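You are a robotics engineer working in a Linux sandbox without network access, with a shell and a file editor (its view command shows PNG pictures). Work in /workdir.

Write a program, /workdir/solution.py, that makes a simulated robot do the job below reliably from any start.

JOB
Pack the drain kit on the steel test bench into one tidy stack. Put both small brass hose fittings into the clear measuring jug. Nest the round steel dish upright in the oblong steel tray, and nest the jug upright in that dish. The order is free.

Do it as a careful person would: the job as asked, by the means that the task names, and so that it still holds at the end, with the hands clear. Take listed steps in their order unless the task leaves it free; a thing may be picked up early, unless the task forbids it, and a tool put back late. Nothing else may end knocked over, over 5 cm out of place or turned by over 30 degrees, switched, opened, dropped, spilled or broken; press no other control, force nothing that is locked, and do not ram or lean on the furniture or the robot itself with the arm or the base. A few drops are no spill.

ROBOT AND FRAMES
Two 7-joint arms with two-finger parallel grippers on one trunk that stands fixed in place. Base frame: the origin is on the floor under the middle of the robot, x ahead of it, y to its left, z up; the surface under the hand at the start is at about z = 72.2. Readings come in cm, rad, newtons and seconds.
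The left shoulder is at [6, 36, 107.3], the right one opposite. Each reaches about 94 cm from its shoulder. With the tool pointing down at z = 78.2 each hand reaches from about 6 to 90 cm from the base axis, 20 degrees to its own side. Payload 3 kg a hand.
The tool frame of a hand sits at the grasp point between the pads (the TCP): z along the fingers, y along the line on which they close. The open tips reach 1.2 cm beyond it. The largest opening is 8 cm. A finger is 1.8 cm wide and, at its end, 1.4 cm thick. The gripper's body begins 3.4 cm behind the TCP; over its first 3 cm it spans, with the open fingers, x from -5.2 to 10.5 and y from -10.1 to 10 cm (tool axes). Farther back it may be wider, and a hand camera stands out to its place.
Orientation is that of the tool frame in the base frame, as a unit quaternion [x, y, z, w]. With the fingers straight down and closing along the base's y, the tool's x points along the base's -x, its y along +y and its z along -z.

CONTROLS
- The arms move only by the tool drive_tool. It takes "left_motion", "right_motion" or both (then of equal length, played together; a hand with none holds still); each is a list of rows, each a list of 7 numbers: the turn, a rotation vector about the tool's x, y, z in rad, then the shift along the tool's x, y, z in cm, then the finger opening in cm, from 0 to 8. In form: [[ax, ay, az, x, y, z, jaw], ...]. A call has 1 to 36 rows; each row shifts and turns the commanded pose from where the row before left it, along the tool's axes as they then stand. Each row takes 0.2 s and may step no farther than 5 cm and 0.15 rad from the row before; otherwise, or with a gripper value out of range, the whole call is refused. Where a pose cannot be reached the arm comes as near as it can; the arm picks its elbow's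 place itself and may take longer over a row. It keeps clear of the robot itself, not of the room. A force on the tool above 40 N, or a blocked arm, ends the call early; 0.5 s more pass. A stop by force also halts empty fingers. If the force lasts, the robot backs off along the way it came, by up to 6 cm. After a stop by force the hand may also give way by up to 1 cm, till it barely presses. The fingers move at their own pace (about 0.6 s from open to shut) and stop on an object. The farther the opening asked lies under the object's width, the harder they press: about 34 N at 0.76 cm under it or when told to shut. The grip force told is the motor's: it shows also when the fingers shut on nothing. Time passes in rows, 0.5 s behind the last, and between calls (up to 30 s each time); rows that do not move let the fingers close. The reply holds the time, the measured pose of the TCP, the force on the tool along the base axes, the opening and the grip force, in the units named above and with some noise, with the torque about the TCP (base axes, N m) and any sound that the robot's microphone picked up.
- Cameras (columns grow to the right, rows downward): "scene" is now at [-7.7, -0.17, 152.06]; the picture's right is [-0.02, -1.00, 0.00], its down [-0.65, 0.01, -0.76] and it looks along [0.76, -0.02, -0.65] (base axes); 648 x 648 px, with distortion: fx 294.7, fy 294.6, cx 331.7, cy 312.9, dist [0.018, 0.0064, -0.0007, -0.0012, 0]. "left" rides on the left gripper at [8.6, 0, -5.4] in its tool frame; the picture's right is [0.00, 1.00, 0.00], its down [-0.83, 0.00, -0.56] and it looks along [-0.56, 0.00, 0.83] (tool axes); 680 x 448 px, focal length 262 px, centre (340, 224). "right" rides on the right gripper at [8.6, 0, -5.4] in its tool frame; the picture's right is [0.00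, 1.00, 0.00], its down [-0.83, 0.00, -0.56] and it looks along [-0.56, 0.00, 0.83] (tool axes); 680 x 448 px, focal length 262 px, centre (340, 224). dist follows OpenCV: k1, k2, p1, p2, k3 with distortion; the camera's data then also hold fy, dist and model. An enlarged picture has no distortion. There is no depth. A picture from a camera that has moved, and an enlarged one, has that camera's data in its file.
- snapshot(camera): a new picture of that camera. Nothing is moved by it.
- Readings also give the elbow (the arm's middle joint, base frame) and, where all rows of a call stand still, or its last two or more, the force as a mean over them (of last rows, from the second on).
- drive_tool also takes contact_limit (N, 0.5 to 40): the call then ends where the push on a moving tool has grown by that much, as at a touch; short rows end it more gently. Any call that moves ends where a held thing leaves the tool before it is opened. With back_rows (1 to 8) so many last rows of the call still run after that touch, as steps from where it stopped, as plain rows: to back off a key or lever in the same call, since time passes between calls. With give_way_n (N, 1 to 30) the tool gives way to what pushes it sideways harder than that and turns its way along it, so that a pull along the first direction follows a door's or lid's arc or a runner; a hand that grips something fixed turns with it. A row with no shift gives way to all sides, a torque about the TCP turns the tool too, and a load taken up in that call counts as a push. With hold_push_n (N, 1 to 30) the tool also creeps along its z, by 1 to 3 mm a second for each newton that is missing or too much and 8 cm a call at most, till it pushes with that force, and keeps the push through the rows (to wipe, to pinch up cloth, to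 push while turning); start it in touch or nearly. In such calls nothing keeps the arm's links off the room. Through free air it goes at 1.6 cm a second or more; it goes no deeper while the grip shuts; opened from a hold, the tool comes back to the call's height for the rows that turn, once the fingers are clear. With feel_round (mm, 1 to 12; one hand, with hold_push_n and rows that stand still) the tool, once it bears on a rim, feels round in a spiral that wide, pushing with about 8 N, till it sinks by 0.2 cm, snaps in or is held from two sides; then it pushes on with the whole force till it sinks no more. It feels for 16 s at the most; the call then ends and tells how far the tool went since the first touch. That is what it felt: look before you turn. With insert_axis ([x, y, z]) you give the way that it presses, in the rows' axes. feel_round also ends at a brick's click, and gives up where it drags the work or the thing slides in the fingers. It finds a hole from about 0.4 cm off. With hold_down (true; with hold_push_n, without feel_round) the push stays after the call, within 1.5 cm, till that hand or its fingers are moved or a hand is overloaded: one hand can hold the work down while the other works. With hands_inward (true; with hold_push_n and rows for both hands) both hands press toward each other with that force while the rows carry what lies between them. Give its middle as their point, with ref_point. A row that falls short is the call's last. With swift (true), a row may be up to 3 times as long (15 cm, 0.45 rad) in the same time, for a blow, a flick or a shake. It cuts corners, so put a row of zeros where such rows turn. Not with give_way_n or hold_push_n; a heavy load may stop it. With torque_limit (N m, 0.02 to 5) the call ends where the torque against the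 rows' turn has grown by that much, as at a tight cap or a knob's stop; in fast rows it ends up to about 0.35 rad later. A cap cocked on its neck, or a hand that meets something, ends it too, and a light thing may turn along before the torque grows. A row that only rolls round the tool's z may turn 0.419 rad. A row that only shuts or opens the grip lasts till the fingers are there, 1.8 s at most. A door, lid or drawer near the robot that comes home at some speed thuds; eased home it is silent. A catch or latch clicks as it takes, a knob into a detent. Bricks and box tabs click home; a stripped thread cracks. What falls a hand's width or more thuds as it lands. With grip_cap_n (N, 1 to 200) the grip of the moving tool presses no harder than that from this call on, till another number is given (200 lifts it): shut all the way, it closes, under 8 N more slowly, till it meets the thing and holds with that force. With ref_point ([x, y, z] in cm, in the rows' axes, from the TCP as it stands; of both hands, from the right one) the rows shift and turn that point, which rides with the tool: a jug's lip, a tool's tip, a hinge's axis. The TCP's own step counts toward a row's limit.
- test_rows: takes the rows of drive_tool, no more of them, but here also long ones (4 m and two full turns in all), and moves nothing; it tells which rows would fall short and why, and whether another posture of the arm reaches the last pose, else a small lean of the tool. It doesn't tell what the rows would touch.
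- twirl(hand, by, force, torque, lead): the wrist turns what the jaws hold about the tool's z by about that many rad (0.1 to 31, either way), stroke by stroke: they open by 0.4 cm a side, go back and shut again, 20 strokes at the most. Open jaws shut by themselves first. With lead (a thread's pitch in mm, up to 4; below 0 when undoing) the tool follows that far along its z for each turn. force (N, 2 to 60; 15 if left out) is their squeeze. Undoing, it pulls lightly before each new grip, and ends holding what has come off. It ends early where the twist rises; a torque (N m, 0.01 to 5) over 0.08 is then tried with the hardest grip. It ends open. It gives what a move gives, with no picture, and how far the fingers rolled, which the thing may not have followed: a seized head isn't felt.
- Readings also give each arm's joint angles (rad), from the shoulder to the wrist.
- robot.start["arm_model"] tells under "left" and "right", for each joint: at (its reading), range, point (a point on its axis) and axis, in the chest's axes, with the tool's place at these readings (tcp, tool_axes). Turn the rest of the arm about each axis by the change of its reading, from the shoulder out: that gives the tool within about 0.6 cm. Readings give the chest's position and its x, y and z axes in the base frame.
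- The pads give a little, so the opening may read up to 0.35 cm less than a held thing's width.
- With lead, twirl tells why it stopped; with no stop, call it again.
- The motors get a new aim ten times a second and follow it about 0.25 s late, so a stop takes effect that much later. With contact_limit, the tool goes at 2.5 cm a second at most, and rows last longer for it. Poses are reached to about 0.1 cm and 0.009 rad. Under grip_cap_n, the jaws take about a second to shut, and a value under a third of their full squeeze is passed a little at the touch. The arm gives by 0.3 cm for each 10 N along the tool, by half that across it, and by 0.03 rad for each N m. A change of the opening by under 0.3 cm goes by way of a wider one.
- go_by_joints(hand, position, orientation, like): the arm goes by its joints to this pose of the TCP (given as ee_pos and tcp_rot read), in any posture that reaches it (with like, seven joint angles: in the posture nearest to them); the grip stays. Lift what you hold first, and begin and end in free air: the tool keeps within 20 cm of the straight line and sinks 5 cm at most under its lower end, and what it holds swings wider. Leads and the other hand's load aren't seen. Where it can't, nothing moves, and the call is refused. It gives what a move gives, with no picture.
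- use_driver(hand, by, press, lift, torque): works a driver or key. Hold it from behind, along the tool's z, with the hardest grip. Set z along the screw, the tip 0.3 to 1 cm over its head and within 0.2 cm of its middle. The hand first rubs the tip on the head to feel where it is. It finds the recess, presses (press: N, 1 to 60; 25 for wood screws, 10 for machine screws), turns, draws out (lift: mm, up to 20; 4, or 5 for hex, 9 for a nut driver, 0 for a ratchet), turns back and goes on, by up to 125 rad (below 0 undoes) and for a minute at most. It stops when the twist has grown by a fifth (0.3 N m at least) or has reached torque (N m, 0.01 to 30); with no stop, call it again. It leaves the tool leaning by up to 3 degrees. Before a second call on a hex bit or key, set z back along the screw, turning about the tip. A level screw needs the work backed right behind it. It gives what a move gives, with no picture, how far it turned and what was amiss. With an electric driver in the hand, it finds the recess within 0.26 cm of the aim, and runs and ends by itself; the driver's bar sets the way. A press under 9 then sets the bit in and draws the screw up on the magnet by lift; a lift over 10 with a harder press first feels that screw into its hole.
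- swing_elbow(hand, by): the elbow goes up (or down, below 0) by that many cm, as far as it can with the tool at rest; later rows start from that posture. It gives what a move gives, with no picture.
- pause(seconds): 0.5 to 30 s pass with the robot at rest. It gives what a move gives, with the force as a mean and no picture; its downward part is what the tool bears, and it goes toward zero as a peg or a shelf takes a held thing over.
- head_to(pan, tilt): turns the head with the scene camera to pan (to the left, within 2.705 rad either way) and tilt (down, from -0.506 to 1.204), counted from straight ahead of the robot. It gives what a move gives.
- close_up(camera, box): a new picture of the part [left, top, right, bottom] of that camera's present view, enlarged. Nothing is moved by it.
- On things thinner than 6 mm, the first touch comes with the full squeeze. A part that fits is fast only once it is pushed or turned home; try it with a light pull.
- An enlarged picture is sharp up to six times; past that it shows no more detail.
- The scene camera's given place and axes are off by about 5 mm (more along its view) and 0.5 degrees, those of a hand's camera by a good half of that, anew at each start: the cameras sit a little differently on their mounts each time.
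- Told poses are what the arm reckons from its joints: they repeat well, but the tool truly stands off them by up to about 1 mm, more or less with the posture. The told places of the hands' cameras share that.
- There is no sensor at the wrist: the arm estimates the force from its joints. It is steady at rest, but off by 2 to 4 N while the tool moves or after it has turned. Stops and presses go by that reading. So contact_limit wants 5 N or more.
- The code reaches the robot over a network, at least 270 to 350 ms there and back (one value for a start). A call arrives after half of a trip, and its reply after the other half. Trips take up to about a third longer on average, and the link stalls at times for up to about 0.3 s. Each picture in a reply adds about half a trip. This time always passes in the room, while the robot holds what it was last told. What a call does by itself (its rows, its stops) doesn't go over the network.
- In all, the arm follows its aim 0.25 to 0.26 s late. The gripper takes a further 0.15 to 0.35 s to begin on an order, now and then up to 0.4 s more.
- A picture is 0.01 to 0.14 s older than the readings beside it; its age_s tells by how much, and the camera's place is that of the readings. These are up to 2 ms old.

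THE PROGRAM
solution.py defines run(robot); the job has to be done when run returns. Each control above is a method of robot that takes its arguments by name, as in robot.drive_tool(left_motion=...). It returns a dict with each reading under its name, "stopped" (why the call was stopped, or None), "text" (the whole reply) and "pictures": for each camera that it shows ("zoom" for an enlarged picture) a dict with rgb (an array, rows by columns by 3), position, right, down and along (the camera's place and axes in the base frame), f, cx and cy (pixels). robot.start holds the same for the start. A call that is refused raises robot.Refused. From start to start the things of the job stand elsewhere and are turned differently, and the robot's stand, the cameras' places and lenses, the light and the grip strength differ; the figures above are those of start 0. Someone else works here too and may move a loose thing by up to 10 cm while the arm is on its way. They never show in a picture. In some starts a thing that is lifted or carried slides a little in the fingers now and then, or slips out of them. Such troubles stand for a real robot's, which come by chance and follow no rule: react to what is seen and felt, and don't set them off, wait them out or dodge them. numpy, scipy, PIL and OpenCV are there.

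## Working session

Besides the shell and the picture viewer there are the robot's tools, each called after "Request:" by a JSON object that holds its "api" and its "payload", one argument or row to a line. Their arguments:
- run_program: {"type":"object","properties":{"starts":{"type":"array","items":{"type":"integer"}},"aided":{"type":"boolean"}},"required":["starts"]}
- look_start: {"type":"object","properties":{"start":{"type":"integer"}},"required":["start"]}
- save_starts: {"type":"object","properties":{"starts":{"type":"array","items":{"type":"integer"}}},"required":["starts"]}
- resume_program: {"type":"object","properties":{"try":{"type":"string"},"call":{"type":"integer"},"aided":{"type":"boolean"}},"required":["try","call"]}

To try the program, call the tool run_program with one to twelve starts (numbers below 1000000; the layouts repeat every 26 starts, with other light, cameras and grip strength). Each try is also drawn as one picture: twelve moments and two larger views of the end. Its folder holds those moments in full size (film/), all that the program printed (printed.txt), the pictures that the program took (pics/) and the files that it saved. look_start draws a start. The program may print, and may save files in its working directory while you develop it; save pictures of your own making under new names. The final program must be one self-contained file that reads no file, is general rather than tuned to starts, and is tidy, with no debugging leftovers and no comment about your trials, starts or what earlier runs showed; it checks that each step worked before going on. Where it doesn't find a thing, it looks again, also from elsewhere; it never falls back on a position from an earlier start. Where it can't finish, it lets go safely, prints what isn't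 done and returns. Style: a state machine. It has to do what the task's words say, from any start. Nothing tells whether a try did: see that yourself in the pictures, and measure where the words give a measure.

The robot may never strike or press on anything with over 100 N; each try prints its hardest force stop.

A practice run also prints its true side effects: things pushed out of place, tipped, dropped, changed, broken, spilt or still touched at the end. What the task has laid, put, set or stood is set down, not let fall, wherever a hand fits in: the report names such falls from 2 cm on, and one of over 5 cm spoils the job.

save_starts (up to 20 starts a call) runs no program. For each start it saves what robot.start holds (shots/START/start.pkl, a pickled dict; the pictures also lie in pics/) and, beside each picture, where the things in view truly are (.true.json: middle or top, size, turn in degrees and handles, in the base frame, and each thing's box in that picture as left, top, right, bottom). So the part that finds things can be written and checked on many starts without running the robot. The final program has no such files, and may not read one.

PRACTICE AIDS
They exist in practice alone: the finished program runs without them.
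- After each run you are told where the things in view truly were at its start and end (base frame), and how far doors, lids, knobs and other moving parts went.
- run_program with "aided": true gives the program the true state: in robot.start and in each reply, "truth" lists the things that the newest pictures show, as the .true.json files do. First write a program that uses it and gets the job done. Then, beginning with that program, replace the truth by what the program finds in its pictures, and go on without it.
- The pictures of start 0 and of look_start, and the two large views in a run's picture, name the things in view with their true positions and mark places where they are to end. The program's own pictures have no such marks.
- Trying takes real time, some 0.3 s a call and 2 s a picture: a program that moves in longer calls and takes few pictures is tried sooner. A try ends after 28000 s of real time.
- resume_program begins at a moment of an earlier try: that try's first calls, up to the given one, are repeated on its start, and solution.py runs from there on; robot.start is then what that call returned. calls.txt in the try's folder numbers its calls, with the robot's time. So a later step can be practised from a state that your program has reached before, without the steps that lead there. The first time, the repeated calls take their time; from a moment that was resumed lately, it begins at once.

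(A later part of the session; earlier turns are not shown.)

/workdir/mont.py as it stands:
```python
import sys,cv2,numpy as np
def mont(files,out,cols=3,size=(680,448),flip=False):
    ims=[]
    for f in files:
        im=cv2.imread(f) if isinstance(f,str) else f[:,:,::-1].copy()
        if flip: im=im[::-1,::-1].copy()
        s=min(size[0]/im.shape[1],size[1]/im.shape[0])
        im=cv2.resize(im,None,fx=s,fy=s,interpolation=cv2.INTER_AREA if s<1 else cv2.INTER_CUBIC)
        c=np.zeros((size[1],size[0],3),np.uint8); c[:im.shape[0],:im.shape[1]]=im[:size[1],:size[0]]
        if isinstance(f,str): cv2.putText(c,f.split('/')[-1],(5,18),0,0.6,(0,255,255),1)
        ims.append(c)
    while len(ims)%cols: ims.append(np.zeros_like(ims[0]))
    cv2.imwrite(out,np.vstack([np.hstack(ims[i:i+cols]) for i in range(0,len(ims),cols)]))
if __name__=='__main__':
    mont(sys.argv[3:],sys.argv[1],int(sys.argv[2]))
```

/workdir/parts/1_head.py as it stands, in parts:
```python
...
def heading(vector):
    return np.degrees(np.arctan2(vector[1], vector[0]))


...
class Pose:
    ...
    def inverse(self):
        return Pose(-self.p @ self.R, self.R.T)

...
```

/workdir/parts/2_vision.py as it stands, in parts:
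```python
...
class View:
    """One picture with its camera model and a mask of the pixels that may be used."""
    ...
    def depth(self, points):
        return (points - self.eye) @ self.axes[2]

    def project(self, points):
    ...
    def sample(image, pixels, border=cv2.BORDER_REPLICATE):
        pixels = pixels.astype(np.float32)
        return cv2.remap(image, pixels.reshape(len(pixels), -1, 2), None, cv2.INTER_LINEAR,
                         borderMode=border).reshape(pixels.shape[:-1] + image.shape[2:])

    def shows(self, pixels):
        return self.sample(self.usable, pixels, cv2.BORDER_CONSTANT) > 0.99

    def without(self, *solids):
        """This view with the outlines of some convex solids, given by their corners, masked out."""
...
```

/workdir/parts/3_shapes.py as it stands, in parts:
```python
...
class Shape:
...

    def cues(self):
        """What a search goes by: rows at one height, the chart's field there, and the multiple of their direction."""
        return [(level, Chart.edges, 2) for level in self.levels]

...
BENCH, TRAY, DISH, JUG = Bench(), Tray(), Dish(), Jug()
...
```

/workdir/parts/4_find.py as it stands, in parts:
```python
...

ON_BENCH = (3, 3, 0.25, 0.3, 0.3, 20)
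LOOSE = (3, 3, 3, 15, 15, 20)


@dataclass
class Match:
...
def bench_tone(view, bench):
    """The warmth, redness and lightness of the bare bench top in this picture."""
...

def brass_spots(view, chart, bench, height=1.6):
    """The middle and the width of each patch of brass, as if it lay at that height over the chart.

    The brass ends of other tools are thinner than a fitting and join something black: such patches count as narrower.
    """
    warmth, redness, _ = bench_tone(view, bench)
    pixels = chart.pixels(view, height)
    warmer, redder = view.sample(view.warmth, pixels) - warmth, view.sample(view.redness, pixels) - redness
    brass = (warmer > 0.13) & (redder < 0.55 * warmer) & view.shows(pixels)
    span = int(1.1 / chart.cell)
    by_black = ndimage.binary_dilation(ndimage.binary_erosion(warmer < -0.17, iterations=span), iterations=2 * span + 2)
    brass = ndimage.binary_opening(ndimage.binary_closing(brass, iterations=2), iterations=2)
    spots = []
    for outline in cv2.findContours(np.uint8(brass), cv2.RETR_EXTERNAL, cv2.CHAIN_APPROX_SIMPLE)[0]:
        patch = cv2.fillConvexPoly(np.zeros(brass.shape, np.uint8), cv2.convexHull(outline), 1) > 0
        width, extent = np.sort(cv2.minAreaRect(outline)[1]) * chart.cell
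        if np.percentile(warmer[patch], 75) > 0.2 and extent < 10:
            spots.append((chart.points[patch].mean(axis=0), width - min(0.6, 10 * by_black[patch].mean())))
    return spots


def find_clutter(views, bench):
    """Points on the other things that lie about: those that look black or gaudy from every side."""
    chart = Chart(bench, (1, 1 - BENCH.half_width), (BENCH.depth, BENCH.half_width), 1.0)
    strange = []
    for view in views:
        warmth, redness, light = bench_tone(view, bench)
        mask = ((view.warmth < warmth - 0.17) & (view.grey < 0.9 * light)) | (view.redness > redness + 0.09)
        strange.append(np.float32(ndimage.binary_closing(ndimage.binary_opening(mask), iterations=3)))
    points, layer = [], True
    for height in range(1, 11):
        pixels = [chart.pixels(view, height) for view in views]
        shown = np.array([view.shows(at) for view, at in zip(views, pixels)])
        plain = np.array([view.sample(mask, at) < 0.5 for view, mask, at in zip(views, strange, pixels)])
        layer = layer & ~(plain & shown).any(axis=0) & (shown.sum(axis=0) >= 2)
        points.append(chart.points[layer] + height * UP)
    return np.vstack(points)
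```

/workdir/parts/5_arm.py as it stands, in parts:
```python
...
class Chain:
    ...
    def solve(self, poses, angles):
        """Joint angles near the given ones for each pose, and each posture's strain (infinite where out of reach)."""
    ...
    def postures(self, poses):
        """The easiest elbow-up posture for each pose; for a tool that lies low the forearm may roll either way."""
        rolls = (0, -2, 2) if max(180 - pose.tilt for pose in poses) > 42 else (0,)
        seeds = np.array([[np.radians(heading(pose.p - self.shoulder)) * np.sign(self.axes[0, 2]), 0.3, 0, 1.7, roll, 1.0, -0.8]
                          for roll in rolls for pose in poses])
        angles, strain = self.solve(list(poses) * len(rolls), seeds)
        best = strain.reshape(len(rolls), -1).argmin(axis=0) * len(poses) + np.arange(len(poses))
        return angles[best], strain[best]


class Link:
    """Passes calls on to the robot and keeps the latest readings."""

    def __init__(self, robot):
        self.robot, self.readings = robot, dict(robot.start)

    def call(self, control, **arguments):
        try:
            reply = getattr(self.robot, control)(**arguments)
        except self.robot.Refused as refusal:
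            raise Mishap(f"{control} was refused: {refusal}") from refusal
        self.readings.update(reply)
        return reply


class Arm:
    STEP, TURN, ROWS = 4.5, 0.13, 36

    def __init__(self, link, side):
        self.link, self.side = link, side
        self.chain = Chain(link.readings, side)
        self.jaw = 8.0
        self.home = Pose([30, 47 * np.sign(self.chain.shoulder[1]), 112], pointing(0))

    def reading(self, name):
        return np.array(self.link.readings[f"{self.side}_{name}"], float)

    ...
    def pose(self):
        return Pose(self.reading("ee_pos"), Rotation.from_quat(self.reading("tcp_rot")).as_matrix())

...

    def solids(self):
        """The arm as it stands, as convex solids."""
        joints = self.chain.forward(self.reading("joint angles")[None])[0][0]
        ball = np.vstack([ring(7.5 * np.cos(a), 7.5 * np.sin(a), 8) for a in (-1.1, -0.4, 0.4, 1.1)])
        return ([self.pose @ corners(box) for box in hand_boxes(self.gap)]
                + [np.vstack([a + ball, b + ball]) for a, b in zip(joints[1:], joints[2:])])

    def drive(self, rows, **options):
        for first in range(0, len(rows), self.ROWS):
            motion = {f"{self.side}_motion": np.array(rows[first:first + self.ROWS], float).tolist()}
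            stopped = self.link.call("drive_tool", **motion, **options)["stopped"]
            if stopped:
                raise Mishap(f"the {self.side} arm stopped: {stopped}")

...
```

Request:
{"api": "run_program", "payload": {
  "starts": [0],
  "aided": true
}}

```text
start 0: the program ran to its end; ended at 26 s after 19 calls; force stops 0; side effects: none; picture: runs/022_start0/film.png
truly, at the start (base frame, cm): brass hose nipple middle [58.5, -46.9, 73.9], turned -159.0 degrees; jug top [57.0, -8.8, 72.6], turned -86.0 degrees; brass hose union middle [60.6, 14.2, 73.7], turned 102.0 degrees; steel parts dish middle [80.8, 35.2, 74.3], turned 6.0 degrees; drip tray top [83.9, 17.3, 72.6], turned 89.0 degrees; measuring jug middle [57.1, -10.3, 79.4], turned -86.0 degrees; parts dish top [80.8, 35.2, 73.6], turned 6.0 degrees
truly, at the end (base frame, cm): brass hose nipple middle [58.5, -46.9, 73.9], turned -159.0 degrees; jug top [57.0, -8.8, 72.6], turned -86.0 degrees; brass hose union middle [60.6, 14.2, 73.7], turned 102.0 degrees; steel parts dish middle [80.8, 35.2, 74.3], turned 6.0 degrees; drip tray top [83.9, 17.3, 72.6], turned 89.0 degrees; measuring jug middle [57.1, -10.3, 79.4], turned -86.0 degrees; parts dish top [80.8, 35.2, 73.6], turned 6.0 degrees
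.68, 107.94] [0.0, 1.0, 0.0, 0.0] [0.4, 0.1, -0.4] {'left_mean force': [0.43, 0.16, -0.43], 'right_mean force': [0.67, -0.4, -0.22]}
1 4.5 [48.36, 23.68, 107.95] [0.0, 1.0, 0.0, 0.0] [0.6, 0.4, -0.4] {'left_mean force': [0.49, 0.28, -0.42], 'right_mean force': [0.52, -0.14, -0.14]}
3 6.0 [48.36, 23.68, 107.94] [0.0, 1.0, 0.0, 0.0] [0.5, 0.2, -0.2] {'left_mean force': [0.46, 0.27, -0.34], 'right_mean force': [0.28, 0.14, 0.32]}
3 7.5 [48.36, 23.68, 107.94] [0.0, 1.0, 0.0, 0.0] [0.5, 0.2, -0.4] {'left_mean force': [0.51, 0.19, -0.42], 'right_mean force': [0.06, 0.37, 0.38]}
1 8.9 [48.36, 23.68, 107.94] [0.0, 1.0, 0.0, 0.0] [0.3, 0.2, -0.5] {'left_mean force': [0.47, 0.19, -0.49], 'right_mean force': [-0.48, 0.8, 0.9]}
1 10.3 [48.36, 23.68, 107.94] [0.0, 1.0, 0.0, 0.0] [0.5, 0.2, -0.5] {'left_mean force': [0.44, 0.2, -0.39], 'right_mean force': [-1.36, 1.14, 1.41]}
4 11.9 [48.35, 23.7, 107.83] [0.0, 1.0, 0.0, 0.0] [-0.1, 0.7, 0.1] {'left_mean force': [-0.02, 0.72, 0.17], 'right_mean force': [-0.73, 1.18, 1.16]}
4 13.5 [48.34, 23.69, 107.75] [0.0, 1.0, 0.0, 0.0] [0.0, 0.7, 0.2] {'left_mean force': [-0.01, 0.74, 0.09], 'right_mean force': [-1.13, 0.28, 0.67]}
4 15.2 [48.36, 23.69, 107.65] [0.0, 1.0, 0.0, 0.0] [0.5, 0.7, -0.6] {'left_mean force': [0.37, 0.68, -0.49], 'right_mean force': [-1.41, 0.23, 0.22]}
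4 16.9 [48.35, 23.69, 107.54] [0.0, 1.0, 0.0, 0.0] [0.6, 0.2, -0.6] {'left_mean force': [0.41, 0.18, -0.69], 'right_mean force': [-1.28, -0.38, 0.02]}
4 18.5 [48.34, 23.68, 107.38] [0.0, 1.0, 0.0, 0.0] [0.6, -0.3, -0.4] {'left_mean force': [0.55, -0.34, -0.5], 'right_mean force': [-1.1, -0.31, -0.11]}
4 20.1 [48.35, 23.69, 107.29] [0.0, 1.0, 0.0, 0.0] [0.3, 0.4, -0.5] {'left_mean force': [0.33, 0.29, -0.42], 'right_mean force': [-1.52, -0.98, -1.08]}
1 21.2 [48.35, 23.69, 107.29] [0.0, 1.0, 0.0, 0.0] [0.6, 0.5, -0.6] {}
1 22.2 [48.35, 23.69, 107.29] [0.0, 1.0, 0.0, 0.0] [0.4, 0.5, -0.4] {}
1 23.2 [48.36, 23.79, 107.3] [0.0, 1.0, 0.0, 0.0] [0.6, 0.4, -0.6] {}
1 24.2 [48.36, 23.79, 107.3] [0.0, 1.0, 0.0, 0.0] [0.7, 0.3, -0.6] {}
[48.36, 23.79, 107.3] [0.6, 0.3, -0.7] t: 26.1
left_ee_pos: [48.36, 23.79, 107.3]
left_tcp_rot: [0.0, 1.0, 0.0, 0.0]
left_contact_force: [0.6, 0.3, -0.7]
left_mean force: [0.63, 0.38, -0.63]
left_torque: [0.02, 0.09, 0.07]
left_finger_gap: 4.99
left_grip_force: 0.1
left_joint angles: [0.138, -0.325, 0.134, 2.41, 0.049, 1.054, 0.241]
left_elbow: [3.61, 35.2, 139.91]
right_ee_pos: [59.09, -17.28, 114.03]
right_tcp_rot: [0.0, 1.0, 0.0, 0.
```

```bash
cd /workdir && cut -c1-200 runs/022_start0/printed.txt | head -40
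```

```text
4 1.5 [48.36, 23.68, 107.95] [0.0, 1.0, 0.0, 0.0] [0.6, 0.4, -0.1] {'left_mean force': [0.52, 0.34, -0.26], 'right_mean force': [-0.47, -0.62, -0.35]}
t: 1.5
left_ee_pos: [48.36, 23.68, 107.95]
left_tcp_rot: [0.0, 1.0, 0.0, 0.0]
left_contact_force: [0.6, 0.4, -0.1]
left_mean force: [0.52, 0.34, -0.26]
left_torque: [0.02, 0.1, 0.21]
left_finger_gap: 8.01
left_grip_force: 0.1
left_joint angles: [0.14, -0.33, 0.134, 2.398, 0.049, 1.07, 0.243]
left_elbow: [3.39, 35.2, 139.81]
right_ee_pos: [59.09, -17.28, 114.03]
right_tcp_rot: [0.0, 1.0, 0.0, 0.0]
right_contact_force: [-0.2, -0.8, -0.4]
right_mean force: [-0.47, -0.62, -0.35]
right_torque: [0.07, -0.01, 0.01]
right_finger_gap: 8.01
right_grip_force: 0.1
right_joint angles: [0.262, 0.007, 0.077, 1.881, -0.002, 1.255, 0.339]
right_elbow: [13.99, -33.16, 138.79]
left joints allow a turn about the tool's z of: [4.014, -1.92]
chest position: [0.01, 0.0, 107.31]
chest axes: [[1.0, 0.0, 0.0], [0.0, 1.0, 0.0], [0.0, 0.0, 1.0]]
head pan, tilt: [-0.021, 0.714]
['stopped', 'text', 't', 'left_ee_pos', 'left_tcp_rot', 'left_contact_force', 'left_mean force', 'left_torque', 'left_finger_gap', 'left_grip_force', 'left_joint angles', 'left_elbow', 'right_ee_pos',
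1 2.5 [48.36, 23.68, 107.95] [0.0, 1.0, 0.0, 0.0] [0.5, 0.2, -0.3] {'left_mean force': [0.43, 0.32, -0.25], 'right_mean force': [0.04, -0.74, -0.4]}
1 3.5 [48.36, 23.68, 107.94] [0.0, 1.0, 0.0, 0.0] [0.4, 0.1, -0.4] {'left_mean force': [0.43, 0.16, -0.43], 'right_mean force': [0.67, -0.4, -0.22]}
1 4.5 [48.36, 23.68, 107.95] [0.0, 1.0, 0.0, 0.0] [0.6, 0.4, -0.4] {'left_mean force': [0.49, 0.28, -0.42], 'right_mean force': [0.52, -0.14, -0.14]}
3 6.0 [48.36, 23.68, 107.94] [0.0, 1.0, 0.0, 0.0] [0.5, 0.2, -0.2] {'left_mean force': [0.46, 0.27, -0.34], 'right_mean force': [0.28, 0.14, 0.32]}
3 7.5 [48.36, 23.68, 107.94] [0.0, 1.0, 0.0, 0.0] [0.5, 0.2, -0.4] {'left_mean force': [0.51, 0.19, -0.42], 'right_mean force': [0.06, 0.37, 0.38]}
1 8.9 [48.36, 23.68, 107.94] [0.0, 1.0, 0.0, 0.0] [0.3, 0.2, -0.5] {'left_mean force': [0.47, 0.19, -0.49], 'right_mean force': [-0.48, 0.8, 0.9]}
1 10.3 [48.36, 23.68, 107.94] [0.0, 1.0, 0.0, 0.0] [0.5, 0.2, -0.5] {'left_mean force': [0.44, 0.2, -0.39], 'right_mean force': [-1.36, 1.14, 1.41]}
4 11.9 [48.35, 23.7, 107.83] [0.0, 1.0, 0.0, 0.0] [-0.1, 0.7, 0.1] {'left_mean force': [-0.02, 0.72, 0.17], 'right_mean force': [-0.73, 1.18, 1.16]}
4 13.5 [48.34, 23.69, 107.75] [0.0, 1.0, 0.0, 0.0] [0.0, 0.7, 0.2] {'left_mean force': [-0.01, 0.74, 0.09], 'right_mean force': [-1.13, 0.28, 0.67]}
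4 15.2 [48.36, 23.69, 107.65] [0.0, 1.0, 0.0, 0.0] [0.5, 0.7, -0.6] {'left_mean force': [0.37, 0.68, -0.49], 'right_mean force': [-1.41, 0.23, 0.22]}
4 16.9 [48.35, 23.69, 107.54] [0.0, 1.0, 0.0, 0.0] [0.6, 0.2, -0.6] {'left_mean force': [0.41, 0.18, -0.69], 'right_mean force': [-1.28, -0.38, 0.02]}
4 18.5 [48.34, 23.68, 107.38] [0.0, 1.0, 0.0, 0.0] [0.6, -0.3, -0.4] {'left_mean force': [0.55, -0.34, -0.5], 'right_mean force': [-1.1, -0.31, -0.11]}
4 20.1 [48.35, 23.69, 107.29] [0.0, 1.0, 0.0, 0.0] [0.3, 0.4, -0.5] {'left_mean force': [0.33, 0.29, -0.42], 'right_mean force': [-1.52, -0.98, -1.08]}
1 21.2 [48.35, 23.69, 107.29] [0.0, 1.0, 0.0, 0.0] [0.6, 0.5, -0.6] {}
1 22.2 [48.35, 23.69, 107.29] [0.0, 1.0, 0.0, 0.0] [0.4, 0.5, -0.4] {}
```

```bash
cd /workdir && python - <<'EOF'
p='parts/5_arm.py'; s=open(p).read()
a=s.index('        rolls = (0, -2, 2)'); b=s.index('class Link')
s=s[:a]+'''        rolls = (0, -2, 2) if min(pose.tilt for pose in poses) < 138 else (0,)
        seeds = np.array([[np.radians(heading(pose.p - self.shoulder)) * np.sign(self.axes[0, 2]), 0.3, 0, 1.7,
                           roll * (pose.tilt < 138), 1.0, -0.8] for roll in rolls for pose in poses])
        angles, strain = self.solve(list(poses) * len(rolls), seeds)
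        best = strain.reshape(len(rolls), -1).argmin(axis=0) * len(poses) + np.arange(len(poses))
        return angles[best], strain[best]


'''+s[b:]
s=s.replace('''    STEP, TURN, ROWS = 4.5, 0.13, 36
''','''    STEP, TURN, ROWS = 4.5, 0.13, 36
    GENTLY = {"step": 1.0, "contact_limit": 15}
''')
s=s.replace('''        self.jaw = 8.0
''','''        self.first_view, self.first_pose = View(link.readings["pictures"][side]), self.pose
        self.jaw = 8.0
''')
s=s.replace('''    def solids(self):''','''    def box_around(self, points):
        """The part of the hand camera's present picture that holds these points, or None if too little of them shows."""
        points = self.first_pose @ self.pose.inverse() @ points
        pixels = np.clip(self.first_view.project(points), 0, self.first_view.grey.shape[::-1])
        low, high = pixels.min(axis=0), pixels.max(axis=0)
        return None if (high - low).min() < 20 else [int(edge) for edge in (*low, *high)]

    def solids(self):''')
s=s.rstrip('\n')+'''

    def touch_down(self, depth, relief):
        """Sinks by small steps until the hand bears relief newtons less; tells whether it did within that depth."""
        still, borne = [0, 0, 0, 0, 0, 0, self.jaw], []
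        for _ in range(int(depth / 0.12)):
            self.drive([[0, 0, 0, *(-0.12 * UP @ self.pose.R), self.jaw], still, still, still])
            borne.append(self.reading("mean force")[2])
            if borne[-1] > min(borne[-4:]) + relief:
                return True
        return False
'''
open(p,'w').write(s)

p='parts/4_find.py'; s=open(p).read()
s=s.replace('''ON_BENCH = (3, 3, 0.25, 0.3, 0.3, 20)
LOOSE = (3, 3, 3, 15, 15, 20)
''','''ON_BENCH = (3, 3, 0.25, 0.3, 0.3, 20)
LEVEL = (3, 3, 1.0, 0.3, 0.3, 20)
IN_HAND = (0.5, 0.5, 0.5, 8, 8, 8)
LOOSE = (3, 3, 3, 15, 15, 20)
''')
s=s.replace('''    by_black = ndimage.binary_dilation(ndimage.binary_erosion(warmer < -0.17, iterations=span), iterations=2 * span + 2)
''','''    black = (warmer < -0.17) & view.without(*BENCH.motor_at(bench)).shows(pixels)
    by_black = ndimage.binary_dilation(ndimage.binary_erosion(black, iterations=span), iterations=2 * span + 2)
''')
s=s.replace('''def brass_spots(view, chart, bench, height=1.6):''','''def brass_cells(view, chart, bench, height):
    """Where on the chart the picture shows brass, and how much warmer than the bench it is everywhere."""
    warmth, redness, _ = bench_tone(view, bench)
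    pixels = chart.pixels(view, height)
    warmer, redder = view.sample(view.warmth, pixels) - warmth, view.sample(view.redness, pixels) - redness
    return (warmer > 0.13) & (redder < 0.55 * warmer) & view.shows(pixels), warmer


def brass_spots(view, chart, bench, height=1.6):''')
s=s.replace('''    """
    warmth, redness, _ = bench_tone(view, bench)
    pixels = chart.pixels(view, height)
    warmer, redder = view.sample(view.warmth, pixels) - warmth, view.sample(view.redness, pixels) - redness
    brass = (warmer > 0.13) & (redder < 0.55 * warmer) & view.shows(pixels)
''','''    """
    brass, warmer = brass_cells(view, chart, bench, height)
''').replace("BENCH.motor_at(bench)).shows(pixels)","BENCH.motor_at(bench)).shows(chart.pixels(view, height))")
s=s.replace('''    points, layer = [], True
    for height in range(1, 11):''','''    points, layer = [], True
    for height in range(1, 11):''')
s=s.replace('''        points.append(chart.points[layer] + height * UP)
''','''        layer = ndimage.binary_opening(layer, np.ones((2, 2)))
        points.append(chart.points[layer] + height * UP)
''')
open(p,'w').write(s)
p='parts/3_shapes.py'; s=open(p).read()
s=s.replace('''    def cues(self):
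        body = self.motor''','''    def motor_at(self, pose):
        return [pose @ part for part in self.motor_parts]

    def cues(self):
        body = self.motor''')
open(p,'w').write(s)
EOF
cat > t13.py <<'EOF'
from dev import *
# tilted dish in the tray: pose relative to the tray
import os
d='runs/012_start13'; print(os.listdir(d)[:20], sorted(os.listdir(d+'/pics'))[:30])
EOF
python t13.py
```

```text
['e0.5.pkl', 'film', 'calls.txt', 'solution.py', 'e0.35.pkl', 'e-0.3.pkl', 'e0.2.pkl', 'printed.txt', 'e0.7.pkl', 'pics', 'film.png'] ['054_left.json', '054_left.png', '057_left.json', '057_left.png', '059_left.json', '059_left.png', '062_left.json', '062_left.png', '064_left.json', '064_left.png', '067_left.json', '067_left.png', '068_left.json', '068_left.png', '075_left.json', '075_left.png', '076_left.json', '076_left.png', '079_left.json', '079_left.png', '081_left.json', '081_left.png', '084_left.json', '084_left.png', '086_left.json', '086_left.png', '087_left.json', '087_left.png', '095_left.json', '095_left.png']
```

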